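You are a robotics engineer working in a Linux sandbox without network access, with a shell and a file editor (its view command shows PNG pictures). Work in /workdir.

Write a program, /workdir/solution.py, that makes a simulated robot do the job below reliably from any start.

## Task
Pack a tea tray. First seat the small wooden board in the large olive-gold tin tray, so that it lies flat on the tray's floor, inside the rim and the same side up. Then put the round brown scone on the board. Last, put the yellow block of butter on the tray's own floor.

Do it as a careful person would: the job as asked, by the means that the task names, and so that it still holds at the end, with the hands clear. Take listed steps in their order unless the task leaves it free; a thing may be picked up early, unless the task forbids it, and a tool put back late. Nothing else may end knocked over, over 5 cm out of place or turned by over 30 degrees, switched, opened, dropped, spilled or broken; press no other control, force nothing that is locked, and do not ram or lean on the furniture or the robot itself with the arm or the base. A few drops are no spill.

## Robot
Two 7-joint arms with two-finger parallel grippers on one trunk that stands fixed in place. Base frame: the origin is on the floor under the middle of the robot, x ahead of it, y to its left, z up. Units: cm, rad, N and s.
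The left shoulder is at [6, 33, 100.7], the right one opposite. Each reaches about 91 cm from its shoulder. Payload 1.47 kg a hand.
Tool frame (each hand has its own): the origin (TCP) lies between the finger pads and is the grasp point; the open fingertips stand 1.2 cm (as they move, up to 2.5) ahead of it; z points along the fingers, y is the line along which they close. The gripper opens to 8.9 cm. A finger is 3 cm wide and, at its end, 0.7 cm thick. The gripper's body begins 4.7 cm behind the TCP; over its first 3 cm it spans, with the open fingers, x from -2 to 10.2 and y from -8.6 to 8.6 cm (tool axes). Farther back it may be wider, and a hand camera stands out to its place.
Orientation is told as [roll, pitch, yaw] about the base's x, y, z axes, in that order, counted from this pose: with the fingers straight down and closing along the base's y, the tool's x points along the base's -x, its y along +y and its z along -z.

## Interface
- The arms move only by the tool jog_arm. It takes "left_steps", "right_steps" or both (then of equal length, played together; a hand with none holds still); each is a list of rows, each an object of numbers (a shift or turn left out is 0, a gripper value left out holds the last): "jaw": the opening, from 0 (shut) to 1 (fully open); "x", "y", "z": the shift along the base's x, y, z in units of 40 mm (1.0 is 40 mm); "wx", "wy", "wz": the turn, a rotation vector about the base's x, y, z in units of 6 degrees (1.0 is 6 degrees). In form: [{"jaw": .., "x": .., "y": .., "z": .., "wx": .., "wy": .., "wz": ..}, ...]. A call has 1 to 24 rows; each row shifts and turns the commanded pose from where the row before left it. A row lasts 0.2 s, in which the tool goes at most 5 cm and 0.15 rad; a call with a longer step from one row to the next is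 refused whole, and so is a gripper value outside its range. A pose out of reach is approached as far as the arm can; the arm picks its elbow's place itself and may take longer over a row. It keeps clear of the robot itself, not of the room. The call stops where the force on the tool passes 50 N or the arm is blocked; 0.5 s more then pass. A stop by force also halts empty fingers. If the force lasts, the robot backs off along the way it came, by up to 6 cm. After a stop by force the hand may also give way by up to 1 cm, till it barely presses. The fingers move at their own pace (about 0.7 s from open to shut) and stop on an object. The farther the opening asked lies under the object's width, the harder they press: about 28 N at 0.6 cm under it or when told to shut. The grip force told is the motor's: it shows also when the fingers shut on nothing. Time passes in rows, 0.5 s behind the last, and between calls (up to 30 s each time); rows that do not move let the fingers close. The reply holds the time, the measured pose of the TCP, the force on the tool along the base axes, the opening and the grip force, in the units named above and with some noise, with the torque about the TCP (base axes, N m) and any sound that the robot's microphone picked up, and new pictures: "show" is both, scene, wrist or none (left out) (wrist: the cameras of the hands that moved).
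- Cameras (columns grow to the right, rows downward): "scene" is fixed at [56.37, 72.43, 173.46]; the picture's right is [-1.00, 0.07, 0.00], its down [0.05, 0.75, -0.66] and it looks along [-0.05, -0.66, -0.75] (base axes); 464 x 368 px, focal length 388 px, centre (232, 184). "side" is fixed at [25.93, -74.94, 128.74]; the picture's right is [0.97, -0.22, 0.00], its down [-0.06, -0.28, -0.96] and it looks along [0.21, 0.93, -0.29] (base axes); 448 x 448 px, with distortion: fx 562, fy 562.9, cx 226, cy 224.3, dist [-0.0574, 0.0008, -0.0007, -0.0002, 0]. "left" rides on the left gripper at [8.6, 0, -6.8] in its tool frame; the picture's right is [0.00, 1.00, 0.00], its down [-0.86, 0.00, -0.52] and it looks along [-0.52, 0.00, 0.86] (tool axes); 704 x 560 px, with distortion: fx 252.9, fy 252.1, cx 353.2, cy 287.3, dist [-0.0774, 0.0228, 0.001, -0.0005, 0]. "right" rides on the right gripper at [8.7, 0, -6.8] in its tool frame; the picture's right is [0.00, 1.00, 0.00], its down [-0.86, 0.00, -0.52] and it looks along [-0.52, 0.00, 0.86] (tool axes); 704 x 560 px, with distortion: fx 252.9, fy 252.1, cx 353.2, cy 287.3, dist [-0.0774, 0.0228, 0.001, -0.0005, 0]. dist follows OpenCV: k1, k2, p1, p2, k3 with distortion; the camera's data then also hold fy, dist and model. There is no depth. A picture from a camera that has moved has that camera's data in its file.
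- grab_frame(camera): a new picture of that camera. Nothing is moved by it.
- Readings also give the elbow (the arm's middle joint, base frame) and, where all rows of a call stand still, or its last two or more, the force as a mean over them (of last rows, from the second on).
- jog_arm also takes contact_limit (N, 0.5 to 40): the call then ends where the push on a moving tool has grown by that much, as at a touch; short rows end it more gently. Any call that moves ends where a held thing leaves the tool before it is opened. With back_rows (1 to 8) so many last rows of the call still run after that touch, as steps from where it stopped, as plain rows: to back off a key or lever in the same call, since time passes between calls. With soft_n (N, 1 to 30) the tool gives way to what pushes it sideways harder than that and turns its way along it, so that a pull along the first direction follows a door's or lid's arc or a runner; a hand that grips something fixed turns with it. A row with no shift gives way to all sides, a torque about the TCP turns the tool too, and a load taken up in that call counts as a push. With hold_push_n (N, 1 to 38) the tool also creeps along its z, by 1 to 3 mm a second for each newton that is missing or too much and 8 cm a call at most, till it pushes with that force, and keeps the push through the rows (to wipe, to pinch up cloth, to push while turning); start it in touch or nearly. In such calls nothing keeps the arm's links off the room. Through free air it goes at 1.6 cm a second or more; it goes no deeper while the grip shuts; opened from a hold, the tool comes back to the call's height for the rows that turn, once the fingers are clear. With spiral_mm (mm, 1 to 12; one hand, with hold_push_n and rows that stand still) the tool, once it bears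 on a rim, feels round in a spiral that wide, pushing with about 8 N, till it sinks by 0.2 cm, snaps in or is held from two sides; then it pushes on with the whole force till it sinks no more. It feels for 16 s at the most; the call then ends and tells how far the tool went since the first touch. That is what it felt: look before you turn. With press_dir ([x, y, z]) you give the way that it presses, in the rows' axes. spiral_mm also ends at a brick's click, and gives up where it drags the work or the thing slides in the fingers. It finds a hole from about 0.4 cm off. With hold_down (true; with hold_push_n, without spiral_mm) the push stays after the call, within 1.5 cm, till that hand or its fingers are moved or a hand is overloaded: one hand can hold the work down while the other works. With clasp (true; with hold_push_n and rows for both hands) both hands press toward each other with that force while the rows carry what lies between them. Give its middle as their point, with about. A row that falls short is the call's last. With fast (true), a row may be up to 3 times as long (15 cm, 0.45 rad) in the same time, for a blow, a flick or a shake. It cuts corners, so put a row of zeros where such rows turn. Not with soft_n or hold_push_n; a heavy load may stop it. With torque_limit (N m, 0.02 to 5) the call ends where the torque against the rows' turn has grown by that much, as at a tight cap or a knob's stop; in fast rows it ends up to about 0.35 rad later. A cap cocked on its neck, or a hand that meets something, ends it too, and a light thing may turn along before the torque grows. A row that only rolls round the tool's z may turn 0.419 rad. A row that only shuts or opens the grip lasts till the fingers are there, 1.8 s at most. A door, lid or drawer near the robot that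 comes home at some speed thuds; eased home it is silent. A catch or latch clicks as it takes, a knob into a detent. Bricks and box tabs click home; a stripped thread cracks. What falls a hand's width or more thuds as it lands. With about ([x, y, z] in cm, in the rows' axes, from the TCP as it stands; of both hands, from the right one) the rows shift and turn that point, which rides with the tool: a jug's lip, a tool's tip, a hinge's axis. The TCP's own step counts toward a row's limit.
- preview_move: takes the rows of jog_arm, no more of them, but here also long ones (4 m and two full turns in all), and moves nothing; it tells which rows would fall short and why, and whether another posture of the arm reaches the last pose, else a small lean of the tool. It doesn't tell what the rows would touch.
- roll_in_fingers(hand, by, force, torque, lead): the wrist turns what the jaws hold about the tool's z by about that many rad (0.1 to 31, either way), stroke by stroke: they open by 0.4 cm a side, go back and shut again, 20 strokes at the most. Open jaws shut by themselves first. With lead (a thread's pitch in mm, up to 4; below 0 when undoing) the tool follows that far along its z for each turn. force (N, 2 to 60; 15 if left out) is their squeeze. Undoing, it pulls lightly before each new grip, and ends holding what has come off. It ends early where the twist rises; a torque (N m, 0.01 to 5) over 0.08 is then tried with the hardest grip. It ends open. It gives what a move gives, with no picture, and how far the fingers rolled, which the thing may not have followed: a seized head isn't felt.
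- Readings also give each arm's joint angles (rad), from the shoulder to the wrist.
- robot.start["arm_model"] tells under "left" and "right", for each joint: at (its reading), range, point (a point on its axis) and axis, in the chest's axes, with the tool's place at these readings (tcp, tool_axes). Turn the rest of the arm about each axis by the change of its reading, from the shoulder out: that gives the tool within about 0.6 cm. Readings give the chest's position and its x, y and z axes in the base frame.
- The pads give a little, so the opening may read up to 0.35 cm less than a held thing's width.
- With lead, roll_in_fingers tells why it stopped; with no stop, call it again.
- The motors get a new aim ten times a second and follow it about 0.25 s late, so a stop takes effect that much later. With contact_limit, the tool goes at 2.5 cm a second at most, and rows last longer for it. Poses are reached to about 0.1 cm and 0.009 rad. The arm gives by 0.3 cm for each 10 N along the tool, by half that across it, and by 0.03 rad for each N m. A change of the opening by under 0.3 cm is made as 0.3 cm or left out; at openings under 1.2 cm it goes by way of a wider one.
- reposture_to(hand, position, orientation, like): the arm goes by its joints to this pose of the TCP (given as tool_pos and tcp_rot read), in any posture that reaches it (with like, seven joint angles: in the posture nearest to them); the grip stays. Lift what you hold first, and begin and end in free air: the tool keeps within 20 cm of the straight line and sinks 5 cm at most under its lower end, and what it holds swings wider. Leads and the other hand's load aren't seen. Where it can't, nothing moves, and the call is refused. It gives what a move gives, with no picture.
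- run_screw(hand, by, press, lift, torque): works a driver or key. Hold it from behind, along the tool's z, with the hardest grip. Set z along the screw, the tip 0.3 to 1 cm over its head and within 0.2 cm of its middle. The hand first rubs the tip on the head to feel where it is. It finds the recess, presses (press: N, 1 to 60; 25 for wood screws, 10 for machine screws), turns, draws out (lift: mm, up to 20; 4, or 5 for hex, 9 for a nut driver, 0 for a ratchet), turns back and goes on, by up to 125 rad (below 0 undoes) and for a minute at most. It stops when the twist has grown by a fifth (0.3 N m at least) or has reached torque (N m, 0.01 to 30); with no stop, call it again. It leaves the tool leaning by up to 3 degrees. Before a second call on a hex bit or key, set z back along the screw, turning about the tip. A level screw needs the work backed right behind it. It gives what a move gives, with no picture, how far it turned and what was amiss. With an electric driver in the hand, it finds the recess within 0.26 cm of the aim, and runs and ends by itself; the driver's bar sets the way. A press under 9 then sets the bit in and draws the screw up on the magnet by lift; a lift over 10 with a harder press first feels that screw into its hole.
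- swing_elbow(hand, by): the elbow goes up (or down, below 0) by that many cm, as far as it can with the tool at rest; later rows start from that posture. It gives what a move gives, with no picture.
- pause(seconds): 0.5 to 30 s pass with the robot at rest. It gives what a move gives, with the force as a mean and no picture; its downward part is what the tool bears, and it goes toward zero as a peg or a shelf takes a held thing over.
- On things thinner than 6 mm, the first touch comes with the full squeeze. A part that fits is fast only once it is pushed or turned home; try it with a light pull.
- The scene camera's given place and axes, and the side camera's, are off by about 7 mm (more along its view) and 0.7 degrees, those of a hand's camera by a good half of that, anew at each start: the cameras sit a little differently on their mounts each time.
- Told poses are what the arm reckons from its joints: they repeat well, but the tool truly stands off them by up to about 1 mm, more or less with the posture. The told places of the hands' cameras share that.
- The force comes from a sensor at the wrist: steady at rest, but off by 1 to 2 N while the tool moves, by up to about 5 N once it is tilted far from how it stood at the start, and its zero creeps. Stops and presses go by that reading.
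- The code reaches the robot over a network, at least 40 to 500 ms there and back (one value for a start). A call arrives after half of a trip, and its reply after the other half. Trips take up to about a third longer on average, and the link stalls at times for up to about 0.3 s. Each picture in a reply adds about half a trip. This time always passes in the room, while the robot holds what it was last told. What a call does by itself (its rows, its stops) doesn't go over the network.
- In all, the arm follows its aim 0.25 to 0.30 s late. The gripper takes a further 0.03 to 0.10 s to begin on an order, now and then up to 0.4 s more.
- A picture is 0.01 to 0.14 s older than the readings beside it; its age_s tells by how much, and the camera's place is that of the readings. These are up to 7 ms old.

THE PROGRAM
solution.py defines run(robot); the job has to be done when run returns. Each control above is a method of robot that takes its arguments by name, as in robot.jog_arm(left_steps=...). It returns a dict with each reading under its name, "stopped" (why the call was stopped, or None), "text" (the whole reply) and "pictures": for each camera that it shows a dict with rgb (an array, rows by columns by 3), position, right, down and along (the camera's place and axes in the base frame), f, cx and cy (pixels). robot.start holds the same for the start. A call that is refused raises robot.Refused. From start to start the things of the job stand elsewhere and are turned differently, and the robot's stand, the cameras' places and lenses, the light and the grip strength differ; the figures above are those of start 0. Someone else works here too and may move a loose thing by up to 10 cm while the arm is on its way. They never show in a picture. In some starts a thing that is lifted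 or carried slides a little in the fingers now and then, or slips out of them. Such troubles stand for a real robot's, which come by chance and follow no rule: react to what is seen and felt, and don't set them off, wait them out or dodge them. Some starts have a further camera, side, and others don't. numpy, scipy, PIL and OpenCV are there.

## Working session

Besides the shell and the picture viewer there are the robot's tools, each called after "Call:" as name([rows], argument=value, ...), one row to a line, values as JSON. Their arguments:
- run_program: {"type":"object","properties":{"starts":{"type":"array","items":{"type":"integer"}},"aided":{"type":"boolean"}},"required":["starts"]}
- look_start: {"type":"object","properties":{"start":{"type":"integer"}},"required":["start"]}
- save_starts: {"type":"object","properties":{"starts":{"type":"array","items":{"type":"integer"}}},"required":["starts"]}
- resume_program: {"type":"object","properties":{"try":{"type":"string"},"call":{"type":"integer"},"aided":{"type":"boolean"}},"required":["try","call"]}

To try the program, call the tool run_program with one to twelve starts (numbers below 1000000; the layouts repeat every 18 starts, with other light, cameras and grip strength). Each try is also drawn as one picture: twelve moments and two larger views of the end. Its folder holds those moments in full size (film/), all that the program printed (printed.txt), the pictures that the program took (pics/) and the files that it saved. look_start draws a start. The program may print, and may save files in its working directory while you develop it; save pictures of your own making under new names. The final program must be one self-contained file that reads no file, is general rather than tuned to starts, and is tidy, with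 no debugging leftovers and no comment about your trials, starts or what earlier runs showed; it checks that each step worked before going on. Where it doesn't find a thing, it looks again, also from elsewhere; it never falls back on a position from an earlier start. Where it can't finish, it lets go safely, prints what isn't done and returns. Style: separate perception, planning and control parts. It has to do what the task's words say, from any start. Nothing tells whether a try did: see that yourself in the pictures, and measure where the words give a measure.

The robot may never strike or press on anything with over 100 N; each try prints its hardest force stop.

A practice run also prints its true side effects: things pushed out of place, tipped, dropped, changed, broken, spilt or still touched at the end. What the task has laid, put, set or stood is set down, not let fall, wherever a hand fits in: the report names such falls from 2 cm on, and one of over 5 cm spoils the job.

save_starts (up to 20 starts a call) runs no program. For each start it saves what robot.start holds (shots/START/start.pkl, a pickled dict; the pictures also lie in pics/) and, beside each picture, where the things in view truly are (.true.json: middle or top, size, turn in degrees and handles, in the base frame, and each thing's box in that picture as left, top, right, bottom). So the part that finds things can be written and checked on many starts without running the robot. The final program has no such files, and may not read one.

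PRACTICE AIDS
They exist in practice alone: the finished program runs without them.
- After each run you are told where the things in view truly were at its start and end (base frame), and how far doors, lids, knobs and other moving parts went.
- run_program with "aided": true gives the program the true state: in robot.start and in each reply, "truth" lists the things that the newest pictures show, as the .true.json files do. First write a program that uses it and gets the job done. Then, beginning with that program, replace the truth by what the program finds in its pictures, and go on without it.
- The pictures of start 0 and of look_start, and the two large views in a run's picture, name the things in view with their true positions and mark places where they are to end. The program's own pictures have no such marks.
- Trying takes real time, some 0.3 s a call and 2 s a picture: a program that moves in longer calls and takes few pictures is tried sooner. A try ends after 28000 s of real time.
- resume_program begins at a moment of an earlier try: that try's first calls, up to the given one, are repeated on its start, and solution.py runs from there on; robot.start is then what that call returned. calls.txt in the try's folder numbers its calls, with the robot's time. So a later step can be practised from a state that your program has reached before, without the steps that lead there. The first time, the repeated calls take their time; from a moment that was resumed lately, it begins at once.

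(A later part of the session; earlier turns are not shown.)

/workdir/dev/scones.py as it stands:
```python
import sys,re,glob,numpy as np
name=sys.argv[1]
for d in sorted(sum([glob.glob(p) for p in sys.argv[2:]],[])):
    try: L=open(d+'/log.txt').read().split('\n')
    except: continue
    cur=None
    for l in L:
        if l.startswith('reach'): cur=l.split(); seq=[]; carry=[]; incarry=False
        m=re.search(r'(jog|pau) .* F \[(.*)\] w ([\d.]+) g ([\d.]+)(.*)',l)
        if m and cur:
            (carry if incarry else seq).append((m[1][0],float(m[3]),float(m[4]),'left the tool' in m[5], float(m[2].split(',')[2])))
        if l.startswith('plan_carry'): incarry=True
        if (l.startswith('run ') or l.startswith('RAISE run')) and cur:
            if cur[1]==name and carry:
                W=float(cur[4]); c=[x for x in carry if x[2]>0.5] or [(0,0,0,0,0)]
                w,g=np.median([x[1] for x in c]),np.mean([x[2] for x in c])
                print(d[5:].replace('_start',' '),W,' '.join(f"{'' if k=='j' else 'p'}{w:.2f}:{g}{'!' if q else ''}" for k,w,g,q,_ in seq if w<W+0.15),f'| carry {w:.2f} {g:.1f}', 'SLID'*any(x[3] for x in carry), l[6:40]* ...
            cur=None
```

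```bash
cd /workdir; cat parts/30_planning.py parts/35_moves.py
```

```text
# ======================================================================================
# Planning
# ======================================================================================

def linkage_angle(opening):
    return np.interp(opening, [0.0, 1.5, 3.0, 4.5, 6.0, 7.5, FULL_OPENING], [0.85, 0.72, 0.59, 0.46, 0.32, 0.16, 0.0])


def fingertip_reach(opening):
    """How far the fingertips stand ahead of the TCP."""
    angle = linkage_angle(opening)
    return 3.55 * np.sin(angle) + 4.2 * np.cos(angle) - 3.0


def hand_spheres(opening):
    """Rows of x, y, z and radius that cover the hand, in the tool frame."""
    angle, tip, side = linkage_angle(opening), fingertip_reach(opening), opening / 2
    knuckle = (3.5 + 4.1 * np.cos(angle) - 2.0 * np.sin(angle), -9.1 + 4.1 * np.sin(angle) + 2.0 * np.cos(angle))
    half = [(1.15, side + 0.35, tip - 0.35, 0.4), (-1.15, side + 0.35, tip - 0.35, 0.4),
            (0.8, side + 0.5, tip - 2.5, 0.9), (-0.8, side + 0.5, tip - 2.5, 0.9),
            (0.0, side + 2.2, tip - 5.4, 1.4), (0.0, *knuckle, 1.2),
            (0.0, 2.9, -7.0, 2.6), (0.0, 1.8, -11.0, 3.7)]
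    middle = [(9.0, 0.0, -7.8, 3.0), (5.5, 0.0, -10.0, 1.8), (-4.0, 0.0, -10.0, 2.9),
              (0.0, 0.0, -16.0, 4.8), (0.0, 0.0, -21.0, 4.8), (0.0, 0.0, -25.0, 5.2)]
    return np.array(half + [(x, -y, z, r) for x, y, z, r in half] + middle)


def load_spheres(thing):
    """Rows of x, y, z and radius that cover a carried thing, in its own frame."""
    if thing.name == "scone":
        return np.array([(1.6 * x, 1.6 * y, -0.5, 1.9) for x, y in [(1, 0), (-1, 0), (0, 1), (0, -1)]])
    radius = thing.size[2] / 2
    xs, ys = (np.linspace(-half, half, int(half / 2) + 2) for half in thing.size[:2] / 2 - 0.7 * radius)
    return np.array([(x, y, 0.0, radius) for x, y in product(xs, ys)])


class Arm:
    """The kinematics of one arm, for many postures at once."""
    LEVER = 30.0
    LINK_RADII = np.array([6.5, 6.5, 6.0, 6.0, 5.5, 5.5, 5.5, 5.0, 5.0])

    def __init__(self, start, side):
        model = start["arm_model"][side]
        chest = make_pose(start["chest position"], np.transpose(start["chest axes"]))
        self.zero = np.array(model["at"])
        self.low, self.high = np.transpose(model["range"])
        self.points = transform(chest, np.array(model["point"]))
        self.axes = unit(np.array(model["axis"]) @ chest[:3, :3].T)
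        self.tool = chest @ make_pose(model["tcp"], np.transpose(model["tool_axes"]))
        self.shoulder = self.points[0]

    def forward(self, joints):
        """The tool's poses, and a point on each joint's axis with that axis."""
        count = len(joints)
        rotation, offset = np.tile(np.eye(3), (count, 1, 1)), np.zeros((count, 3))
        points, axes = np.empty((count, 7, 3)), np.empty((count, 7, 3))
        for i, (point, axis) in enumerate(zip(self.points, self.axes)):
            points[:, i], axes[:, i] = rotation @ point + offset, rotation @ axis
            angle, cross = (joints[:, i] - self.zero[i])[:, None, None], np.cross(np.eye(3), axis)
            rotation = rotation @ (np.eye(3) + np.sin(angle) * cross + (1 - np.cos(angle)) * (cross @ cross))
            offset = points[:, i] - rotation @ point
        carrier = np.tile(np.eye(4), (count, 1, 1))
        carrier[:, :3, :3], carrier[:, :3, 3] = rotation, offset
        return carrier @ self.tool, points, axes

    def solve(self, goals, joints, rounds):
        """Go toward the goals by least joint motion, as the robot does; tell which were reached."""
        for _ in range(rounds):
            tool, points, axes = self.forward(joints)
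            shift, spin = difference(tool, goals)
            error = np.hstack([shift / self.LEVER, spin])
            size = np.linalg.norm(error, axis=1, keepdims=True)
            jacobian = np.concatenate([np.cross(axes, tool[:, None, :3, 3] - points) / self.LEVER, axes], axis=2)
            normal = np.swapaxes(jacobian, 1, 2) @ jacobian + 1e-3 * np.eye(6)
            step = jacobian @ np.linalg.solve(normal, (error / np.maximum(1, size / 0.5))[..., None])
            joints = np.clip(joints + step[..., 0], self.low + 0.06, self.high - 0.06)
        return joints, size[:, 0] < 0.01

    def spheres(self, joints, opening):
        """The tool's poses, and the centres and radii of spheres that cover the arm and the hand."""
        tool, points, axes = self.forward(joints)
        shoulder, upper, elbow, wrist = (points[:, i] for i in (1, 2, 3, 4))
        bend = wrist + axes[:, 4] * np.sum((elbow - wrist) * axes[:, 4], axis=1, keepdims=True)
        links = [(shoulder + upper) / 2, upper, elbow + 3.5 * axes[:, 3], elbow - 3.5 * axes[:, 3],
                 0.75 * bend + 0.25 * wrist, (bend + wrist) / 2, 0.25 * bend + 0.75 * wrist,
                 wrist + 3.5 * axes[:, 5], wrist - 3.5 * axes[:, 5]]
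        hand = hand_spheres(opening)
        centres = np.concatenate([np.stack(links, axis=1), transform(tool, hand[:, :3])], axis=1)
        return tool, centres, np.concatenate([self.LINK_RADII, hand[:, 3]])

    def strain(self, joints):
        """A cost for postures near a joint's end, with the elbow folded tight or stretched."""
        room = np.minimum(joints - self.low, self.high - joints)
        elbow = np.maximum(joints[:, 3] - 2.5, 0) + np.maximum(0.6 - joints[:, 3], 0)
        return 40 * np.sum(np.maximum(0.35 - room, 0) ** 2, axis=1) + 25 * elbow ** 2


class Room:
    """What an arm has to keep clear of, as costs that rise from 0 at the wanted gap to 10 at a touch."""

    def __init__(self, scene, other_arm, ignore=()):
        self.front, self.clutter = scene.edges[0], scene.clutter
        self.other_centres, self.other_radii = other_arm
        self.grounds = [(scene.edge_distance, WORKTOP, 0.3, 10.0)]
        self.solids = []
        for name, thing in scene.things.items():
            if name == "tray":
                self.grounds.append((thing.plan_distance, scene.tray_floor, 0.3, 10.0))
                self.solids.append((lambda points, tray=thing: np.abs(tray.plan_distance(points) + TRAY_WALL / 2)
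                                    - TRAY_WALL / 2, thing.top, 0.9, 10.0))
            elif name not in ignore:
                self.solids.append((thing.plan_distance, thing.top, 0.9, 10.0))

    @staticmethod
    def _cost(gaps, wanted, weight):
        return weight * np.maximum(1 - gaps / wanted, 0) ** 2

    def _prism_costs(self, prisms, centres, radii):
        total = np.zeros(len(centres))
        for plan_distance, top, wanted, weight in prisms:
            near = centres[..., 2] - radii < top + wanted
            points = centres[near]
            beside, above = plan_distance(points), points[:, 2] - top
            gaps = np.full(near.shape, np.inf)
            gaps[near] = np.hypot(np.maximum(beside, 0), np.maximum(above, 0)) + np.minimum(np.maximum(beside, above), 0)
            total += self._cost((gaps - radii).min(axis=1), wanted, weight)
        return total

    def load_cost(self, centres, radii):
        gaps = self.clutter.distance(centres) - radii
        return self._prism_costs(self.solids, centres, radii) + self._cost(gaps.min(axis=1), 3.0, 3.0)

    def arm_cost(self, centres, radii):
        total = self._prism_costs(self.grounds, centres, radii) + self.load_cost(centres, radii)
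        centres, radii = centres[:, radii > 2.8], radii[radii > 2.8]
        before, under = CUPBOARD_SETBACK - self.front.depth(centres), WORKTOP + CUPBOARD_RISE - centres[..., 2]
        gaps = np.hypot(np.maximum(before, 0), np.maximum(under, 0)) + np.minimum(np.maximum(before, under), 0)
        total += self._cost((gaps - radii).min(axis=1), 4.0, 10.0)
        gaps = np.full(before.shape, np.inf)
        for centre, radius in zip(self.other_centres, self.other_radii):
            gaps = np.minimum(gaps, np.linalg.norm(centres - centre, axis=-1) - radius)
        return total + self._cost((gaps - radii).min(axis=1), 6.0, 10.0)


@dataclass
class Options:
    """Alternatives for one arm, each with its cost, first and last posture, and its row in a list of poses."""
    cost: np.ndarray
    first: np.ndarray
    last: np.ndarray
    row: np.ndarray

    def take(self, index):
        return Options(self.cost[index], self.first[index], self.last[index], self.row[index])

    def best(self, count):
        """The cheapest options, of each row no more than three, and those in clearly different postures."""
        kept = []
        for index in np.argsort(self.cost):
            twins = [other for other in kept if self.row[other] == self.row[index]]
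            if len(twins) < 3 and all(np.abs(self.last[other] - self.last[index]).max() > 0.5 for other in twins):
                kept.append(index)
            if len(kept) == count:
                break
        return self.take(kept)


class Planner:
    """Chooses postures and paths for one arm by playing them through on its model."""
    TOO_COSTLY = 32.0

    def __init__(self, arm, joints, room, random):
        self.arm, self.joints, self.room, self.random = arm, joints, room, random

    def posture_cost(self, joints, opening, load=None):
        tool, centres, radii = self.arm.spheres(joints, opening)
        cost = self.arm.strain(joints) + self.room.arm_cost(centres, radii)
        from_column = centres[:, 6:] - self.arm.shoulder
        from_column[..., 2] = np.maximum(from_column[..., 2] - 4, 0)
        cost += 0.15 * np.maximum(14 - (np.linalg.norm(from_column, axis=-1) - radii[6:]).min(axis=1), 0) ** 2
        cost += 0.04 * np.maximum(self.arm.shoulder[2] + 18 - centres[:, 1, 2], 0)
        if load is not None:
            cost += self.room.load_cost(transform(tool, load[..., :3]), load[..., 3])
        return cost

    def postures(self, goals, costs, opening, keep):
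        """The best postures that put the tool at any of the goals."""
        row = np.repeat(np.arange(len(goals)), max(6, 1500 // len(goals)))
        seeds = self.joints + self.random.normal(size=(len(row), 7)) * self.random.uniform(0.1, 1.2, (len(row), 1))
        seeds[:, 6] = self.random.uniform(-2.8, 2.8, len(row))
        joints, reached = self.arm.solve(goals[row], np.clip(seeds, self.arm.low, self.arm.high), 30)
        travel = np.abs(joints - self.joints) @ [0.12, 0.12, 0.12, 0.1, 0.1, 0.1, 0.05]
        cost = np.where(reached, costs[row] + travel + self.posture_cost(joints, opening), np.inf)
        return Options(cost, joints, joints, row).best(keep)

    def follow(self, joints, legs, opening, load=None):
        """The cost and the last postures of straight tool paths through the poses of the legs."""
        worst, total = self.posture_cost(joints, opening, load), np.zeros(len(joints))
        start = self.arm.forward(joints)[0]
        for goal in legs:
            shift, spin = difference(start, goal)
            steps = 1 + int(max(np.linalg.norm(shift, axis=1).max() / 3, np.linalg.norm(spin, axis=1).max() / 0.25))
            for part in np.arange(1, steps + 1) / steps:
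                moved, reached = self.arm.solve(advanced(start, part * shift, part * spin), joints, 3)
                cost = self.posture_cost(moved, opening, load)
                total += 0.25 * np.linalg.norm(moved - joints, axis=1) + cost * np.linalg.norm(shift, axis=1) / steps / 20
                worst, joints = np.maximum(worst, np.where(reached, cost, np.inf)), moved
            start = goal
        return worst + total, joints

    def transit(self, goal, opening):
        """Postures that lead through free air to the goal, by way of one more if need be."""
        count = 300
        ways = np.where(self.random.random((count, 1)) < 0.5, self.joints, goal)
        ways = ways + (((self.joints + goal) / 2 - ways) * self.random.random((count, 1))
                       + self.random.normal(size=(count, 7)) * self.random.uniform(0.05, 0.6, (count, 1)))
        ways[0] = (self.joints + goal) / 2
        ways = np.clip(ways, self.arm.low + 0.2, self.arm.high - 0.2)
        cost = np.zeros(count)
        for end, part in product((self.joints, goal), np.linspace(0.06, 1, 16)):
            between = end + part * (ways - end)
            tool, centres, radii = self.arm.spheres(between, opening)
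            berth = self.room.arm_cost(centres, radii + 3 * min(1.0, 2 * part))
            cost = np.maximum(cost, self.posture_cost(between, opening) + 0.02 * np.minimum(berth, 200))
        cost += 0.4 * (np.linalg.norm(ways - self.joints, axis=1) + np.linalg.norm(ways - goal, axis=1))
        best = np.argmin(cost)
        return [ways[best], goal], cost[best]


def goal_margin(scene, thing):
    """How far a thing could shift and still lie where the job wants it; below 0 where it lies elsewhere."""
    tray, board = scene.things["tray"], scene.things["board"]
    if thing.name == "scone":
        return -board.plan_distance(thing.centre) - 2.5
    corners = transform(thing.pose, thing.outline())
    border = np.vstack([corners + part * (np.roll(corners, 1, axis=0) - corners) for part in (0, 0.25, 0.5, 0.75)])
    margin = -tray.plan_distance(border).max() - TRAY_WALL
    return margin if thing.name == "board" else min(margin, board.plan_distance(border).min())


def sighting_pose(camera_mount, camera, direction, roll):
    """The tool's pose with its camera at a place, seeing along a direction well clear of the fingers."""
    sight = axes_from([-0.28, 0.0, 0.96], np.array([1.0, 0.0, 0.0]))
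    rotation = axes_from(direction, heading(roll)) @ sight.T
    return make_pose(camera - rotation @ camera_mount, rotation)


def viewing_poses(camera_mount, target, distance, side=None):
    """Tool poses from which the hand's camera sees the target, with their costs.

    With a side (a direction from the target), a slanting and upright view from there is asked for.
    """
    poses, costs = [], []
    bearings = np.arange(8) * np.pi / 4 + (0.0 if side is None else np.arctan2(side[1], side[0]))
    for slant, bearing, roll in product(np.radians([6, 18, 30, 42]), bearings, bearings):
        away = np.sin(slant) * heading(bearing) + np.cos(slant) * UP
        poses.append(sighting_pose(camera_mount, target + distance * away, -away, roll))
        if side is None:
            costs.append(4 * slant ** 2)
        else:
            costs.append(10 * np.sum((away - unit(0.35 * side + UP)) ** 2) + 4 * (1 + heading(roll) @ side))
    return np.array(poses), np.array(costs)


def parking_poses(camera_mount, shoulder, target):
    """Tool poses out to the arm's own side from which its camera watches the target, with their costs."""
    poses, costs = [], []
    for bearing, reach, roll in product(np.radians([-20, 0, 20, 40, 60, 80]), (34, 42), np.arange(8) * np.pi / 4):
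        camera = shoulder + reach * heading(bearing * np.sign(shoulder[1])) + 27 * UP
        direction = unit(target - camera)
        poses.append(sighting_pose(camera_mount, camera, direction - 0.15 * UP, roll))
        costs.append(0.004 * (np.linalg.norm(target - camera) - 58) ** 2 + 0.5 * (1 - heading(roll) @ direction))
    return np.array(poses), np.array(costs)


@dataclass(frozen=True)
class Grasp:
    """A way to take a thing: the tool's poses on the way in and once it holds, and the thing in the tool frame."""
    cost: float
    opening: float
    width: float
    ready: np.ndarray
    entered: np.ndarray
    closed: np.ndarray
    held: np.ndarray

    def shifted(self, shift):
        return replace(self, **{name: shifted(getattr(self, name), shift) for name in ("ready", "entered", "closed")})

    def hovering(self, level):
        """The pose on the way in at which the lowest corner of the fingertips is at that level."""
        corners = [(x, y, fingertip_reach(self.opening)) for x in (-FINGER_HALF_WIDTH, FINGER_HALF_WIDTH)
                   for y in (-self.opening / 2, self.opening / 2)]
        shift = difference(self.entered, self.ready)[0]
        lowest = transform(self.entered, np.array(corners))[:, 2].min()
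        return shifted(self.entered, shift * np.clip((level - lowest) / shift[2], 0, 1))


def food_grasps(thing, squeezed):
    """Grasps from above, tilted about the line along which the fingers close.

    Dents add up, so a line along which the thing was squeezed before is shunned; till then, the butter's length is.
    """
    if thing.name == "scone":
        across = [(angle, thing.size[1]) for angle in np.arange(16) * np.pi / 8]
        leans, shunned = [0.0], squeezed.get(thing.name, UP)
    else:
        across = [(thing.yaw + quarter * np.pi / 2, thing.size[quarter % 2]) for quarter in range(4)]
        leans, shunned = np.radians([0, -5, 5, -10, 10]), squeezed.get(thing.name, heading(thing.yaw))
    grasps = []
    for (angle, width), tilt, lean in product(across, np.radians(np.arange(-50, 51, 10)), leans):
        opening = min(FULL_OPENING, width + 2.2)
        level = turn(UP, angle - np.pi / 2) @ turn([0, 1, 0], tilt) @ FINGERS_DOWN
        rotation = turn(heading(angle - np.pi / 2), lean) @ level
        droop = (fingertip_reach(width - 0.7) * np.cos(tilt) + FINGER_HALF_WIDTH * abs(np.sin(tilt))
                 + (opening / 2 + 0.6) * abs(np.sin(lean)))
        place = thing.centre - 0.7 * rotation[:, 2]
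        place[2] = thing.foot + 0.45 + droop
        tool = make_pose(place, rotation)
        held = np.linalg.inv(make_pose(place, level)) @ thing.pose
        cost = 7 * (heading(angle) @ shunned) ** 2 + 1.5 * tilt ** 2 + 130 * lean ** 2
        grasps.append(Grasp(cost, opening, width, backed(shifted(tool, 3 * UP), 4.0), tool, tool, held))
    return grasps


def pad_pose(tip, direction, slope, opening, upper):
    """The tool's pose with the face of its lower pad ending at tip and sloping down along direction.

    upper is 1 where the tool's y axis points up, else -1.
    """
    z = np.cos(slope) * direction - np.sin(slope) * UP
    normal = np.sin(slope) * direction + np.cos(slope) * UP
    rotation = axes_from(z, upper * np.cross(normal, z))
    return make_pose(tip - fingertip_reach(opening) * z + opening / 2 * normal, rotation)


def board_pinches(board):
    """Pinches on the board's faces, over a long edge and beside whatever it rests on."""
    length, width, thickness = board.size
    depth, opening, grasps = 3.4, 4.6, []
    for end, side, upper, slope in product((1, -1), (1, -1), (1, -1), np.radians([0, 8, 16, 24])):
        along, direction = board.pose[:3, 0], -side * board.pose[:3, 1]
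        edge = board.centre + end * (length / 2 - 1.7) * along - width / 2 * direction - thickness / 2 * UP
        down = np.cos(slope) * direction - np.sin(slope) * UP
        gap = max(0.5, (opening - thickness) / 2 - 1.2 * depth * np.sin(slope))
        entered = pad_pose(edge + depth * down - gap * UP, direction, slope, opening, upper)
        raised = edge + (width - 0.7) * (direction - down)
        closed = pad_pose(raised + depth * down, direction, slope, thickness, upper)
        level = pad_pose(edge + depth * direction, direction, 0.0, thickness, upper)
        grasps.append(Grasp(12 * slope, opening, thickness, backed(entered, 7.0), entered, closed,
                            np.linalg.inv(level) @ board.pose))
    return grasps


BOARD_SLOPE = np.radians(29)


def board_seats(scene, held):
    """Tool poses that would hold the board flat on the tray's floor, to one side, with their costs."""
    tray, poses, costs = scene.things["tray"], [], []
    for quarter, margin, aside in product(range(4), (6.0, 7.5), (-1.5, 0.0, 1.5)):
        yaw = tray.yaw + quarter * np.pi / 2
        board = Thing.resting("board", tray.centre, yaw, scene.tray_floor)
        tool = board.pose @ np.linalg.inv(held)
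        room = tray.size[(quarter + 1) % 2] / 2 - TRAY_WALL - board.size[1] / 2
        poses.append(shifted(tool, (room - margin) * tool[:3, 2] + aside * heading(yaw)))
        costs.append(0.3 * abs(aside) + 0.2 * (margin - 6.0))
    return np.array(poses), np.array(costs)


def board_landing(flat, held, floor):
    """From the pose that would hold the board flat: the pose with its far edge alone on the floor."""
    direction, width = flat[:3, 2], SIZES["board"][1]
    centre = (flat @ held)[:3, 3]
    far_edge = np.array([*(centre + width / 2 * direction)[:2], floor])
    rotation = turn(np.cross(UP, direction), BOARD_SLOPE)
    return make_pose(far_edge + rotation @ (flat[:3, 3] - far_edge), rotation @ flat[:3, :3])


def board_release(landed, floor):
    """Poses and openings that lower the board's near edge on the lower pad and draw that pad out."""
    thickness = SIZES["board"][2]
    upper = np.sign(landed[2, 1])
    direction = unit(landed[:3, 2] * [1, 1, 0])
    tip = landed[:3, 3] + fingertip_reach(thickness) * landed[:3, 2] - upper * thickness / 2 * landed[:3, 1]
    drop = tip[2] - (floor + 1.0)
    stages = [(0.0, 0.0, 30, 1.6), (0.6, 0.45 * drop, 36, 2.4), (1.1, drop, 43, 3.2),
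              (6.0, drop + 0.1, 48, 3.2), (8.5, drop - 6.0, 48, 3.2)]
    poses = [pad_pose(tip - back * direction - down * UP, direction, np.radians(slope), opening, upper)
             for back, down, slope, opening in stages]
    return poses, [stage[3] for stage in stages]


def food_places(scene, name):
    """Poses for the scone on the board or for the butter on the tray's free floor, with their costs."""
    tray, board = scene.things["tray"], scene.things["board"]
    spots = []
    if name == "scone":
        spots = [(Thing.resting(name, board.centre, yaw, board.top), 0.0) for yaw in np.arange(24) * np.pi / 12]
    else:
        for x, y, yaw in product(np.arange(-12, 12.1, 2), np.arange(-10, 10.1, 2), np.arange(12) * np.pi / 6):
            spot = Thing.resting(name, transform(tray.pose, np.array([[x, y, 0.0]]))[0], tray.yaw + yaw, scene.tray_floor)
            margin = goal_margin(scene, spot)
            if margin > 1.0:
                spots.append((spot, 0.6 * max(4.0 - margin, 0) ** 2))
    if not spots:
        raise Trouble(f"there is no free place for the {name}")
    return np.array([spot.pose for spot, _ in spots]), np.array([cost for _, cost in spots])


def carrying_ways(starts, goals, lift, detour):
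    """The legs of carries: straight up, level by way of a point beside the middle, and over the goal."""
    height = np.maximum(starts[:, 2, 3], goals[:, 2, 3]) + lift
    lifted = shifted(starts, (height - starts[:, 2, 3])[:, None] * UP)
    over = shifted(goals, (height - goals[:, 2, 3])[:, None] * UP)
    shift, spin = difference(lifted, over)
    between = advanced(lifted, shift / 2 + detour[:, None] * unit(np.cross(UP, shift) + 1e-9), spin / 2)
    return [lifted, between, over]


def set_downs(scene, name, grasp, places):
    """The tool's poses that set a held thing down at its goal, with their costs."""
    if name == "board":
        return board_seats(scene, grasp.held)
    return places[0] @ np.linalg.inv(grasp.held), places[1]


def plan_carries(planner, scene, name, grasps, options, keep):
    """For grasps made in the options' last postures: ways to carry the thing, and the legs of each."""
    places = None if name == "board" else food_places(scene, name)
    rows, goals, costs = [], [], []
    for index, grasp in enumerate(grasps):
        poses, cost = set_downs(scene, name, grasp, places)
        spin = np.linalg.norm(difference(grasp.closed, poses)[1], axis=1)
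        stretch = np.maximum(np.linalg.norm(poses[:, :3, 3] - planner.arm.shoulder, axis=1) - 60, 0)
        chosen = np.argsort(cost + 0.5 * spin + 0.1 * stretch + planner.random.random(len(cost)))[:keep]
        rows += [index] * len(chosen)
        goals += list(poses[chosen])
        costs += list(cost[chosen])
    lifts, detours = ((1.2, 3.0), (0,)) if name == "board" else ((2.6, 5.5, 9.0), (0, -5, 5, -10, 10))
    index, lift, detour = np.transpose(list(product(range(len(rows)), lifts, detours)))
    rows, goals, costs = (np.array(values)[index.astype(int)] for values in (rows, goals, costs))
    held = np.array([grasp.held for grasp in grasps])[rows]
    legs = carrying_ways(np.array([grasp.closed for grasp in grasps])[rows], goals, lift, detour)
    spheres = load_spheres(scene.things[name])
    load = np.dstack([transform(held, spheres[:, :3]), np.tile(spheres[:, 3], (len(held), 1))])
    width = max(grasp.width for grasp in grasps)
    rise, joints = planner.follow(options.last[rows], legs[:1], width)
    carry, joints = planner.follow(joints, legs[1:], width, load)
    if name == "board":
        goals = np.array([board_landing(goal, one, scene.tray_floor) for goal, one in zip(goals, held)])
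        releases = np.array([board_release(goal, scene.tray_floor)[0] for goal in goals])
        landing, joints = planner.follow(joints, [goals], width)
        joints = planner.arm.solve(releases[:, 2], joints, 5)[0]
        landing = np.maximum(landing, planner.follow(joints, [releases[:, 3], releases[:, 4]], 3.2)[0])
    else:
        landing = planner.follow(joints, [goals], min(FULL_OPENING, width + 1.4))[0]
    total = options.cost[rows] + costs + 0.35 * lift + 0.08 * np.abs(detour) + 0.5 * (rise + carry + landing)
    return Options(total, options.first[rows], joints, rows), np.stack([*legs, goals], axis=1)


def plan_grasps(planner, scene, name):
    """All grasps of a thing, and the options that serve best to take it and to carry it to its goal."""
    thing = scene.things[name]
    grasps = board_pinches(thing) if name == "board" else food_grasps(thing, scene.squeezed)
    entered, ready = np.array([grasp.entered for grasp in grasps]), np.array([grasp.ready for grasp in grasps])
    costs, openings = np.transpose([(grasp.cost, grasp.opening) for grasp in grasps])
    found = []
    for opening in np.unique(openings):
        rows = np.flatnonzero(openings == opening)
        there = planner.postures(entered[rows], costs[rows], opening, 60)
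        way_in, first = planner.follow(there.last, [ready[rows[there.row]]], opening)
        found.append((there.cost + 0.5 * way_in, first, there.last, rows[there.row]))
    options = Options(*map(np.concatenate, zip(*found))).best(16)
    carries, _ = plan_carries(planner, scene, name, [grasps[row] for row in options.row], options, 8)
    options.cost = np.array([carries.cost[carries.row == index].min() for index in range(len(options.row))])
    return grasps, options.best(4)


def plan_carry(planner, scene, name, grasp):
    """The poses through which a thing that is held now goes to its goal, the set-down last."""
    here = Options(np.zeros(1), planner.joints[None], planner.joints[None], np.zeros(1, int))
    carries, legs = plan_carries(planner, scene, name, [grasp], here, 60)
    if not carries.cost.min() < Planner.TOO_COSTLY:
        raise Trouble(f"there is no safe way to carry the {name}")
    return legs[np.argmin(carries.cost)]
```

```bash
cd /workdir; cat parts/20_perception.py parts/40_control.py
```

```text
# ======================================================================================
# Perception
# ======================================================================================

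# Colours are told as hues: ln(red / green) and ln(green / blue), less those of the tray.
# Each row: the material, its two hues, their spreads and their correlation.
MATERIALS = [
    ("tray", 0.0, -0.003, 0.016, 0.028, 0.4),
    ("board", 0.13, 0.066, 0.018, 0.025, 0.5),
    ("butter", -0.028, 0.13, 0.018, 0.042, 0.4),
    ("scone", 0.22, 0.02, 0.045, 0.055, 0.6),
    ("scone", 0.05, -0.09, 0.04, 0.055, 0.85),
    ("worktop", -0.02, -0.275, 0.018, 0.027, 0.5),
    ("mat", -0.165, -0.01, 0.02, 0.035, 0.0),
]
TRAY_HUES = ((0.02, 0.32), (0.32, 0.64))
MAY_COVER = {"tray": ("board", "scone", "butter"), "board": ("scone", "butter"), "scone": (), "butter": ("board",)}
LEAST_SCORE = 0.4
CELL = 0.5

# Where a hand shows in its own camera, in shares of the picture's height.
FINGERTIP_ROWS = (0.6, 0.715)
HAND_BODY_ROW = 0.85


def materials_behind(name):
    return {row[0] for row in MATERIALS} - {name, *MAY_COVER[name]}


def ground_grid(centre, reach, level=WORKTOP, cell=CELL):
    """Points of a level square grid, indexed by x and then by y."""
    steps = np.arange(-reach, reach + cell / 2, cell)
    x, y = np.meshgrid(centre[0] + steps, centre[1] + steps, indexing="ij")
    return np.dstack([x, y, np.full_like(x, level)])


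def sample(image, pixels):
    pixels = np.asarray(pixels, np.float32)
    rows = pixels.reshape(len(pixels), -1, 2)
    return cv2.remap(image, rows, None, cv2.INTER_LINEAR).reshape(pixels.shape[:-1] + image.shape[2:])


class View:
    """A picture with its camera; once it is tinted, also the chance of each material at each pixel."""

    def __init__(self, picture, on_hand=False):
        self.position = np.array(picture["position"], float)
        self.axes = np.array([picture["right"], picture["down"], picture["along"]], float)
        self.focal = np.array([picture["f"], picture.get("fy", picture["f"])])
        self.principal = np.array([picture["cx"], picture["cy"]])
        self.distortion = picture.get("dist", [0.0] * 5)
        self.logs = np.log(cv2.GaussianBlur(np.asarray(picture["rgb"], np.float32), (0, 0), 1.0) + 4)
        self.hues = -np.diff(self.logs, axis=2)
        self.on_hand = on_hand
        self.chances = {}

    def normalised(self, points):
        local = (points - self.position) @ self.axes.T
        return np.clip(local[..., :2] / np.maximum(local[..., 2:], 1e-3), -5, 5)

    def project(self, points):
        x, y = np.moveaxis(self.normalised(points), -1, 0)
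        k1, k2, p1, p2, k3 = self.distortion
        square = x * x + y * y
        radial = 1 + square * (k1 + square * (k2 + square * k3))
        bent = np.stack([x * radial + 2 * p1 * x * y + p2 * (square + 2 * x * x),
                         y * radial + 2 * p2 * x * y + p1 * (square + 2 * y * y)], axis=-1)
        return np.where(square[..., None] < 9, bent * self.focal + self.principal, -1e3)

    def distance(self, point):
        return np.linalg.norm(point - self.position)

    def guess_tint(self, centre):
        """The tray's hues in this picture: those that, together with the worktop's, cover the most ground."""
        hues = sample(self.hues, self.project(ground_grid(centre, 50))).reshape(-1, 2)
        step = 0.005
        bins = np.arange(-0.2, 0.8, step)
        counts = ndimage.gaussian_filter(np.histogram2d(*hues[hues.any(axis=1)].T, bins=[bins, bins])[0], 3.0)
        worktop = next(row[1:3] for row in MATERIALS if row[0] == "worktop")
        beside = ndimage.shift(ndimage.maximum_filter(counts, 9), -np.array(worktop) / step, order=0)
        plausible = np.outer(*[(low < bins[:-1]) & (bins[:-1] < high) for low, high in TRAY_HUES])
        return bins[np.array(np.unravel_index(np.argmax(counts * beside * plausible), counts.shape))] + step / 2

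    def finger_symmetry(self, columns):
        """How well the dark fingertips of a hand's picture mirror each other about each of these columns."""
        tips = slice(*(int(share * len(self.logs)) for share in FINGERTIP_ROWS))
        borders = np.diff(np.clip((3.9 - self.logs[tips, :, 1]) / 0.6, 0, 1), axis=1)
        matches = -np.fft.irfft(np.sum(np.fft.rfft(borders, 2 * borders.shape[1], axis=1) ** 2, axis=0))
        return np.interp(columns, np.arange(len(matches)) / 2 + 0.5, matches) / (np.sum(borders ** 2) + 1)

    def classify(self, tint):
        red, yellow = np.moveaxis(self.hues - np.float32(tint), 2, 0)
        lit = np.clip(self.logs[..., 1] - 3.0, 0, 0.5) * 2
        densities = {}
        for name, red_hue, yellow_hue, red_spread, yellow_spread, link in MATERIALS:
            a, b = (red - red_hue) / red_spread, (yellow - yellow_hue) / yellow_spread
            squares = (a * a - 2 * link * a * b + b * b) / (1 - link ** 2)
            scale = red_spread * yellow_spread * (1 - link ** 2) ** 0.5
            densities[name] = densities.get(name, 0) + lit * (1 + squares / 8) ** -5 / scale
        # Where glare fills the red channel, the butter takes on the hue of the mat, which is never that bright.
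        glare = densities["mat"] * (self.logs[..., 0] > np.log(235))
        densities.update(butter=densities["butter"] + glare, mat=densities["mat"] - glare)
        total = sum(densities.values()) + 5.0
        self.chances = {name: density / total for name, density in densities.items()}

    def chance(self, names, pixels):
        return sum(sample(self.chances[name], pixels) for name in names)


def hull_points(thing):
    """Points whose convex hull is the thing's shape."""
    rings = {"tray": [(TRAY_WALL, 0.0), (0.0, 0.95)], "board": [(0.0, 0.0), (0.0, 1.0)],
             "ramekin": [(0.0, 0.0), (0.0, 1.0)], "butter": [(0.0, 0.05), (0.0, 0.95)],
             "scone": [(0.5, 0.0), (0.0, 0.2), (0.0, 0.65), (0.6, 0.88), (2.0, 0.99)]}[thing.name]
    return transform(thing.pose, np.vstack([thing.outline(inset) + (height - 0.5) * thing.size[2] * UP
                                            for inset, height in rings]))


def silhouette(view, thing, count=80):
    """Points of the thing along its silhouette, their pixels and the outward normals there."""
    points = hull_points(thing)
    flat = view.normalised(points)
    loop = cv2.convexHull(flat.astype(np.float32), returnPoints=False)[:, 0]
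    loop = np.append(loop, loop[0])
    lengths = np.append(0, np.cumsum(np.linalg.norm(np.diff(flat[loop], axis=0), axis=1)))
    marks = (np.arange(count) + 0.5) / count * lengths[-1]
    here, ahead = (np.stack([np.interp(at, lengths, axis) for axis in points[loop].T], axis=1)
                   for at in (marks, marks + 1e-4 * lengths[-1]))
    pixels = view.project(here)
    along = unit(view.project(ahead) - pixels + 1e-9)
    return here, pixels, along[:, ::-1] * [1, -1]


def find_borders(view, name, pixels, normals, reach):
    """How many pixels out along each normal the material ends, and how clearly it does."""
    half = max(3, int(reach / 4))
    steps = np.arange(-int(reach) - half, int(reach) + half + 1)
    profiles = view.chance([name], pixels[:, None] + steps[:, None] * normals[:, None])
    taps = np.arange(-half, half + 1)
    kernel = -np.sign(taps) * (half + 1 - np.abs(taps))
    contrast = ndimage.correlate1d(profiles, kernel / kernel.clip(0).sum(), axis=1)[:, half:-half]
    steps = steps[half:-half]
    rated = contrast * (1 - 0.4 * (steps / reach) ** 2)
    peak = (np.abs(steps - steps[rated.argmax(axis=1)][:, None]) <= 2) * contrast.clip(1e-3) ** 4
    offsets = peak @ steps / peak.sum(axis=1)
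    # A blurred border truly lies where the hue is half way between those on its two sides.
    hues = sample(view.hues, pixels[:, None] + (offsets[:, None] + np.arange(-4, 7))[..., None] * normals[:, None])
    change = hues[:, :1] - hues[:, -1:]
    shares = (np.sum((hues - hues[:, -1:]) * change, axis=2) + 2e-4) / (np.sum(change ** 2, axis=2) + 4e-4)
    return offsets + shares.clip(0, 1).sum(axis=1) - 4.5, rated.max(axis=1).clip(0)


def agreement(view, thing, tolerance):
    """The share of the thing's silhouette that the picture bears out, less the share that it belies."""
    _, pixels, normals = silhouette(view, thing)
    offsets, clarity = find_borders(view, thing.name, pixels, normals, 2 * tolerance + 2)
    borne = (clarity > 0.35) & (np.abs(offsets) < tolerance)
    inside, outside = pixels - (tolerance + 2) * normals, pixels + (tolerance + 2) * normals
    belied = (view.chance(materials_behind(thing.name), inside) > 0.6) | (view.chance([thing.name], outside) > 0.6)
    covered = sum(view.chance([name], inside) for name in MAY_COVER[thing.name]) * ~borne
    return (borne.mean() - (belied & ~borne).mean()) / (1 - 0.6 * covered.mean())


def inner_pixels(view, thing):
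    """Pixels spread over the thing's silhouette, short of its border."""
    points = silhouette(view, thing, 24)[0]
    return view.project(thing.centre + np.array([0.3, 0.55, 0.75])[:, None, None] * (points - thing.centre))


def foreign_share(view, thing):
    """The share of the thing's silhouette in which a material shows that ought to be hidden by it."""
    return view.chance(materials_behind(thing.name), inner_pixels(view, thing)).mean()


def fit(view, thing, reach=2.5):
    """Shift and turn the thing till its silhouette lies on the borders of its material.

    Its height and the borders' blur may give a little during the fit, as the camera's place is not exact.
    """
    scale = view.focal[0] / view.distance(thing.centre)
    stiffness = scale ** 2 * np.array([0.05, 0.05, 2.5, 0.02, 6.0])
    level = thing.centre[2]
    for span in np.maximum(reach * scale * np.array([1, 1, 0.6, 0.35, 0.2, 0.2]), 4):
        points, pixels, normals = silhouette(view, thing)
        offsets, clarity = find_borders(view, thing.name, pixels, normals, span)
        motions = [*np.eye(3), np.cross(UP, points - thing.centre) / thing.size[0] * (thing.name != "scone")]
        slopes = np.stack([np.sum((view.project(points + 0.01 * motion) - pixels) * normals, axis=1) / 0.01
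                           for motion in motions] + [np.full(len(points), scale)], axis=1)
        pull, step = stiffness * [0, 0, level - thing.centre[2], 0, 0], np.zeros(5)
        for _ in range(3):
            weights = clarity ** 2 / (1 + ((offsets - slopes @ step) / (2 + 0.3 * span)) ** 2) ** 2
            step = np.linalg.solve((slopes.T * weights) @ slopes + np.diag(stiffness),
                                   slopes.T @ (weights * offsets) + pull)
        thing = replace(thing, pose=advanced(thing.pose, step[:3], step[3] / thing.size[0] * UP))
    score = agreement(view, thing, 1.5 + 0.3 * scale) - foreign_share(view, thing)
    return Thing(thing.name, shifted(thing.pose, (level - thing.centre[2]) * UP), score)


def search(view, name, level, centre, reach, count=3):
    """The likeliest places of a thing resting on a level, each fitted, within reach of a centre."""
    model = Thing.resting(name, (0, 0), 0.0, level)
    margin = np.ceil(np.hypot(*model.size[:2]) / 2 + 4)
    grid, patch = ground_grid(centre, reach + margin, model.centre[2]), ground_grid((0, 0), margin)
    pixels = view.project(grid)
    own = view.chance([name], pixels)
    evidence = own - 0.5 * view.chance(materials_behind(name), pixels)
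    yaws = [0.0] if name == "scone" else np.arange(18) * np.pi / 18
    ratings = []
    for yaw in yaws:
        beyond = Thing.resting(name, (0, 0), yaw, level).plan_distance(patch) - 0.3 * model.size[2]
        core, ring = np.float32(beyond < -0.3 * model.size[2]), np.float32((beyond > 0.5) & (beyond < 2.5))
        ratings.append(cv2.matchTemplate(evidence, core / core.sum(), cv2.TM_CCORR)
                       - cv2.matchTemplate(own, ring / ring.sum(), cv2.TM_CCORR))
    best, turns = np.max(ratings, axis=0), np.argmax(ratings, axis=0)
    peaks = np.argwhere((best == ndimage.maximum_filter(best, 11)) & (best > 0.2))
    peaks = sorted(map(tuple, peaks), key=lambda peak: -best[peak])[:count]
    return [fit(view, Thing.resting(name, centre[:2] - reach + CELL * np.array(peak), yaws[turns[peak]], level))
            for peak in peaks]


def support_level(view, thing, things):
    """The height of what lies under a thing's middle."""
    for name, rise in (("ramekin", SIZES["ramekin"][2]), ("board", SIZES["board"][2]), ("tray", TRAY_FLOOR)):
        under = things.get(name)
        if under and name != thing.name and under.foot < thing.foot + 0.8 and under.plan_distance(thing.centre) < 0:
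            if under.foot + rise < thing.foot + 1.5:
                return under.foot + rise
    around = view.project(transform(thing.pose, thing.outline(-1.5) - thing.size[2] / 2 * UP))
    on_mat = thing.name != "tray" and view.chance(["mat"], around).mean() > view.chance(["worktop"], around).mean()
    return WORKTOP + MAT_THICKNESS * on_mat


def locate(name, views, things, centre, reach):
    """The thing as the best of the views shows it within reach of a centre, or None."""
    levels = [WORKTOP + TRAY_FLOOR] + [WORKTOP + SIZES["ramekin"][2]] * (name == "board")
    found = [(thing.score - 0.005 * view.distance(thing.centre), thing, view)
             for view, level in product(views, levels) for thing in search(view, name, level, centre, reach)]
    for _, thing, view in sorted(found, key=lambda entry: -entry[0])[:2]:
        level = thing.foot if thing.foot > WORKTOP + 2 else support_level(view, thing, things)
        thing = fit(view, Thing.resting(name, thing.centre, thing.yaw, level), 1.5)
        if thing.score > LEAST_SCORE:
            return thing
    return None


def recheck(view, thing):
    """The thing as a view from close beside it shows it, or None if it no longer lies where it did."""
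    seen = max(search(view, thing.name, thing.foot, thing.centre, 10), key=lambda one: one.score, default=None)
    if not seen or seen.score < LEAST_SCORE:
        return thing if view.chance([thing.name], inner_pixels(view, thing)).mean() > 0.45 else None
    turned = thing.name != "scone" and abs(np.sin(seen.yaw - thing.yaw)) > 0.1
    return None if turned or np.linalg.norm(seen.centre - thing.centre) > 1.5 else seen


def longest_edge(maps, centre, things, allowed, angles):
    """The line along which the worktop ends for the longest stretch of allowed ground, and that stretch."""
    reach, lines = CELL * (len(allowed) // 2), []
    for angle in angles:
        inward, upright = heading(angle), cv2.getRotationMatrix2D((reach / CELL,) * 2, -np.degrees(angle), 1)
        evidence = 0
        for layers in maps:
            colours, worktop, bare = (cv2.warpAffine(layer, upright, allowed.shape) for layer in layers)
            change = np.abs(colours - np.roll(colours, -2, axis=0)).max(axis=2)
            evidence = np.maximum(evidence, np.clip(change / 0.05 - 0.8, 0, 1) * np.roll(bare, 2, axis=0)
                                  * np.roll(worktop, -2, axis=0) * np.roll(worktop, -4, axis=0))
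        lengths = CELL * (evidence * cv2.warpAffine(allowed, upright, allowed.shape)).sum(axis=1)
        lengths = ndimage.uniform_filter1d(lengths, 3)
        offsets = centre @ inward - reach + CELL * (np.arange(len(lengths)) - 1)
        nearest = min(thing.centre @ inward for thing in things.values())
        lengths[(offsets > nearest - 3) | (offsets < nearest - 30)] = 0
        lines.append((Edge(inward, offsets[lengths.argmax()]), lengths.max()))
    return max(lines, key=lambda line: line[1])


def find_edges(views, things):
    """The worktop's straight edges: the front one and, where they show, its cut-off corner and end on the left."""
    centre = things["tray"].centre
    grid, maps = ground_grid(centre, 60), []
    for view in views:
        pixels = view.project(grid)
        colours = sample(cv2.GaussianBlur(view.logs, (0, 0), 1.2), pixels)
        bare = (1 - view.chance(["tray", "board", "mat"], pixels)) * (colours[..., 0] > 1)
        maps.append((colours, view.chance(["worktop"], pixels), bare))
    facing = np.arctan2(centre[1], centre[0]) + np.radians(np.arange(-70, 71))
    front, length = longest_edge(maps, centre, things, np.ones(grid.shape[:2], np.float32), facing)
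    if length < 25:
        return []
    edges, allowed = [front], np.float32(front.depth(grid) > 2.5)
    for degrees in (np.arange(30, 61), np.arange(84, 97)):
        angles = np.arctan2(front.inward[1], front.inward[0]) - np.radians(degrees)
        edge, length = longest_edge(maps, centre, things, allowed, angles)
        if length > 10:
            edges.append(edge)
    return edges


def clear_ground(view, things):
    """A mask of the pixels that show bare ground or one of the known things."""
    smooth = cv2.morphologyEx(view.logs[..., 1], cv2.MORPH_GRADIENT, np.ones((3, 3))) < 0.12
    clear = np.uint8(smooth & (sum(view.chances[name] for name in ("worktop", "mat", "tray")) > 0.5))
    clear = cv2.morphologyEx(clear, cv2.MORPH_OPEN, np.ones((7, 7)))
    for thing in things.values():
        _, pixels, normals = silhouette(view, thing)
        pixels = pixels + normals * view.focal[0] / view.distance(thing.centre)
        if pixels.min() > -900:
            inside = cv2.fillPoly(np.zeros_like(clear), [np.int32(pixels.round())], 1)
            clear |= inside & (sum(view.chances.values()) > 0.5) if thing.name == "tray" else inside
    if view.on_hand and clear.any():
        rows = np.linspace(0, 1, len(clear))[:, None]
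        dark = view.logs[..., 1] < np.median(view.logs[clear > 0, 1]) - 0.45
        clear[(rows > HAND_BODY_ROW) | (rows > FINGERTIP_ROWS[0]) & dark] = 0
    patches = ndimage.label(cv2.morphologyEx(clear, cv2.MORPH_CLOSE, np.ones((9, 9))))[0]
    areas = np.bincount(patches.ravel(), patches.ravel() > 0)
    return np.uint8(areas[patches] > 0.1 * areas.max())


class Clutter:
    """Whatever else stands on the worktop: all the space over it that no view has shown to be empty."""
    REACH, HEIGHT, OVERHANG, HEADROOM = 70, 22, 4, 12

    def __init__(self, centre):
        ground = ground_grid(centre, self.REACH, WORKTOP + 0.5, 1.0)
        self.voxels = ground[:, :, None] + np.arange(self.HEIGHT)[:, None] * UP
        self.empty = np.zeros(self.voxels.shape[:3], bool)
        self.distances = None

    def carve(self, view, things):
        steep = unit(view.position - self.voxels)[..., 2] > 0.5
        self.empty |= steep & (sample(clear_ground(view, things), view.project(self.voxels)) > 0)

    def update(self, edge_distance):
        """Fill the space that isn't empty and rises from the worktop, at first also slantwise."""
        square, filled = np.ones((3, 3)), np.pad(np.zeros_like(self.empty), [(0, 0), (0, 0), (0, self.HEADROOM)])
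        layer = ndimage.binary_opening(~self.empty[..., 0] & (edge_distance(self.voxels[:, :, 0]) < -1), square)
        for height in range(self.HEIGHT):
            filled[..., height] = layer = layer & ~self.empty[..., height]
            if height < self.OVERHANG:
                layer = ndimage.binary_dilation(layer, square)
        self.distances = np.where(filled, 0.5 - ndimage.distance_transform_edt(filled),
                                  ndimage.distance_transform_edt(~filled) - 0.5)

    def distance(self, points):
        places = np.moveaxis(points - self.voxels[0, 0, 0], -1, 0)
        return ndimage.map_coordinates(self.distances, places, order=1, mode="nearest")


class Eyes:
    """Makes views of pictures, and learns each camera's tint and how a hand's camera sits on its mount."""
    SHIFTS, FINGER_DEPTH = np.arange(-25, 25.1, 0.5), 10.5

    def __init__(self):
        self.tints, self.symmetries = {}, {}

    def view(self, camera, picture, centre):
        view = View(picture, on_hand=camera in ("left", "right"))
        if view.on_hand:
            symmetry = view.finger_symmetry(view.principal[0] + self.SHIFTS).clip(0) ** 2
            self.symmetries[camera] = self.symmetries.get(camera, 0) + symmetry
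            shift = self.SHIFTS[np.argmax((self.symmetries[camera] + 0.05) * np.exp(-(self.SHIFTS / 25) ** 2))]
            view.position -= shift / view.focal[0] * self.FINGER_DEPTH * view.axes[0]
        tint = self.tints[camera] if camera in self.tints else view.guess_tint(centre)
        view.classify(tint)
        if camera not in self.tints:
            tray = locate("tray", [view], {}, centre, 55)
            if tray and tray.score > 0.6:
                pixels = inner_pixels(view, tray)
                self.tints[camera] = np.median(sample(view.hues, pixels)[view.chance(["tray"], pixels) > 0.5], axis=0)
                view.classify(self.tints[camera])
        return view

# ======================================================================================
# Control
# ======================================================================================

class Link:
    """The robot, with its newest readings."""

    def __init__(self, robot):
        self.robot, self.readings = robot, dict(robot.start)

    def call(self, control, **arguments):
        try:
            reply = getattr(self.robot, control)(**arguments)
        except self.robot.Refused as refusal:
            raise Trouble(f"{control} was refused: {refusal}") from refusal
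        self.readings.update(reply)
        return reply


class Hand:
    """The moves of one arm and its gripper."""
    MAX_ROWS, SHIFT_UNIT, TURN_UNIT = 24, 4.0, np.radians(6)
    LEAST_CHANGE, IDLE_FORCE, FIRM_FORCE = 0.33, 0.4, 4.5
    SLID = "left the tool"

    def __init__(self, link, side):
        self.link, self.side = link, side
        self.arm = Arm(link.robot.start, side)
        camera = link.robot.start["pictures"][side]["position"]
        self.camera_mount = (np.linalg.inv(self.pose) @ [*camera, 1.0])[:3]

    def _reading(self, name):
        return self.link.readings[f"{self.side}_{name}"]

    @property
    def pose(self):
        rotation = Rotation.from_euler("xyz", self._reading("tcp_rot")).as_matrix() @ FINGERS_DOWN
        return make_pose(self._reading("tool_pos"), rotation)

    @property
    def joints(self):
        return np.array(self._reading("joint angles"))

    @property
    def opening(self):
        return self._reading("width")

    @property
    def grip_force(self):
        return self._reading("finger_force")

    def spheres(self):
        _, centres, radii = self.arm.spheres(self.joints[None], self.opening)
        return centres[0], radii

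    def _jog(self, rows, **options):
        for first in range(0, len(rows), self.MAX_ROWS):
            steps = {f"{self.side}_steps": rows[first:first + self.MAX_ROWS]}
            stopped = self.link.call("jog_arm", **steps, **options)["stopped"]
            if stopped:
                return stopped
        return None

    def move(self, goals, step=3.0, openings=None, touch=None):
        """Go straight from pose to pose, step cm to a row; return why the arm stopped short, if it did."""
        rows, start, opening = [], self.pose, self.opening
        for index, goal in enumerate(goals):
            shift, spin = difference(start, goal)
            count = 1 + int(max(np.linalg.norm(shift) / step, np.linalg.norm(spin) / min(0.14, 0.07 * step)))
            values = [*(shift / count / self.SHIFT_UNIT), *(spin / count / self.TURN_UNIT)]
            for part in np.arange(1, count + 1) / count:
                rows.append(dict(zip(("x", "y", "z", "wx", "wy", "wz"), map(float, values))))
                if openings:
                    rows[-1]["jaw"] = self._jaw(opening + part * (openings[index] - opening))
            start, opening = goal, openings[index] if openings else opening
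        return self._jog(rows, **({"contact_limit": touch} if touch else {}))

    def change_posture(self, postures):
        """Go by the joints from posture to posture, in stretches short enough to stay on that path."""
        start = self.joints
        for goal in postures:
            count = 1 + int(np.abs((goal - start) * [1, 1, 1, 1, 0.8, 0.8, 0.4]).max() / 0.8)
            for part in np.arange(1, count + 1) / count:
                joints = start + part * (goal - start)
                tool = self.arm.forward(joints[None])[0][0]
                orientation = Rotation.from_matrix(tool[:3, :3] @ FINGERS_DOWN).as_euler("xyz")
                reply = self.link.call("reposture_to", hand=self.side, position=tool[:3, 3].tolist(),
                                       orientation=orientation.tolist(), like=joints.tolist())
                if reply["stopped"]:
                    raise Trouble(f"the {self.side} arm was stopped on its way: {reply['stopped']}")
            start = goal

    @staticmethod
    def _jaw(opening):
        return float(np.clip(opening / FULL_OPENING, 0, 1))

    def set_opening(self, opening):
        """Drive the fingers to an opening; soft food that quivers in them ends the call early, so go on then."""
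        for _ in range(3):
            if not self._jog([{"jaw": self._jaw(opening)}] * 2):
                return

    def settled_grip_force(self):
        replies = [self.link.call("pause", seconds=0.5) for _ in range(2)]
        return np.mean([reply[f"{self.side}_finger_force"] for reply in replies])

    def squeeze(self, width, depth, force):
        """Close on something soft by at least that depth and to at least that force, or till a dent is near.

        Pads that land at speed leave a dent, so the fingers close in their least steps, and one ends just short of it.
        """
        steps = width + 0.06 + self.LEAST_CHANGE * np.arange(3, -6, -1)
        for opening in steps[steps < self.opening - self.LEAST_CHANGE / 2]:
            if opening + self.LEAST_CHANGE < width - depth:
                if self.settled_grip_force() > force:
                    return
            elif self.grip_force > self.FIRM_FORCE and self.settled_grip_force() > self.FIRM_FORCE:
                return
            self.set_opening(opening)
```

```bash
cd /workdir; cat dev/x_views.py dev/build.sh; python3 dev/scones.py scone 'runs/025_*'; python3 dev/scones.py butter 'runs/025_*'
```

```text
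_insp = Scout.inspect
def _inspect(self, name, side=None):
    r = _insp(self, name, side)
    if name == 'butter':
        for k in range(4):
            plan_grasps(self.planner(self.hands[0], [name], alone=True), self.scene, name)
            r = _insp(self, name, heading(np.pi / 2 * (k + 1)))
    return r
Scout.inspect = _inspect
cd /workdir
cat parts/[0-9]* > dev/sol.py
cat dev/sol.py dev/trace.py $1 dev/logger.py > dev/logged.py
025 122 6.8 6.93:0.8 6.57:0.9! 6.57:1.0 6.21:3.3 6.03:4.2 p6.03:5.0 p6.03:4.6 | carry 6.00 3.8  
025 130 6.8 6.89:0.1 6.51:0.6 6.24:1.7 6.01:2.6 p6.01:2.7 p6.01:3.1 | carry 5.96 2.7  
025 136 6.8 6.88:0.1 6.57:1.5 6.20:2.9 5.88:7.4! 5.95:2.0 p5.95:2.0 p5.95:2.6 | carry 5.95 2.0  
025 122 5.0 5.04:0.0 4.77:9.1 p4.77:0.8 p4.77:1.0 4.56:7.1 p4.56:6.3 p4.56:7.5 | carry 4.56 6.9  
025 130 8.0 8.08:0.3 7.83:2.7 p7.83:2.3 p7.83:3.1 | carry 7.79 2.0 SLID 
025 136 5.0 5.12:0.4 4.88:6.5 p4.88:6.7 p4.88:7.4 | carry 4.84 3.9  
```

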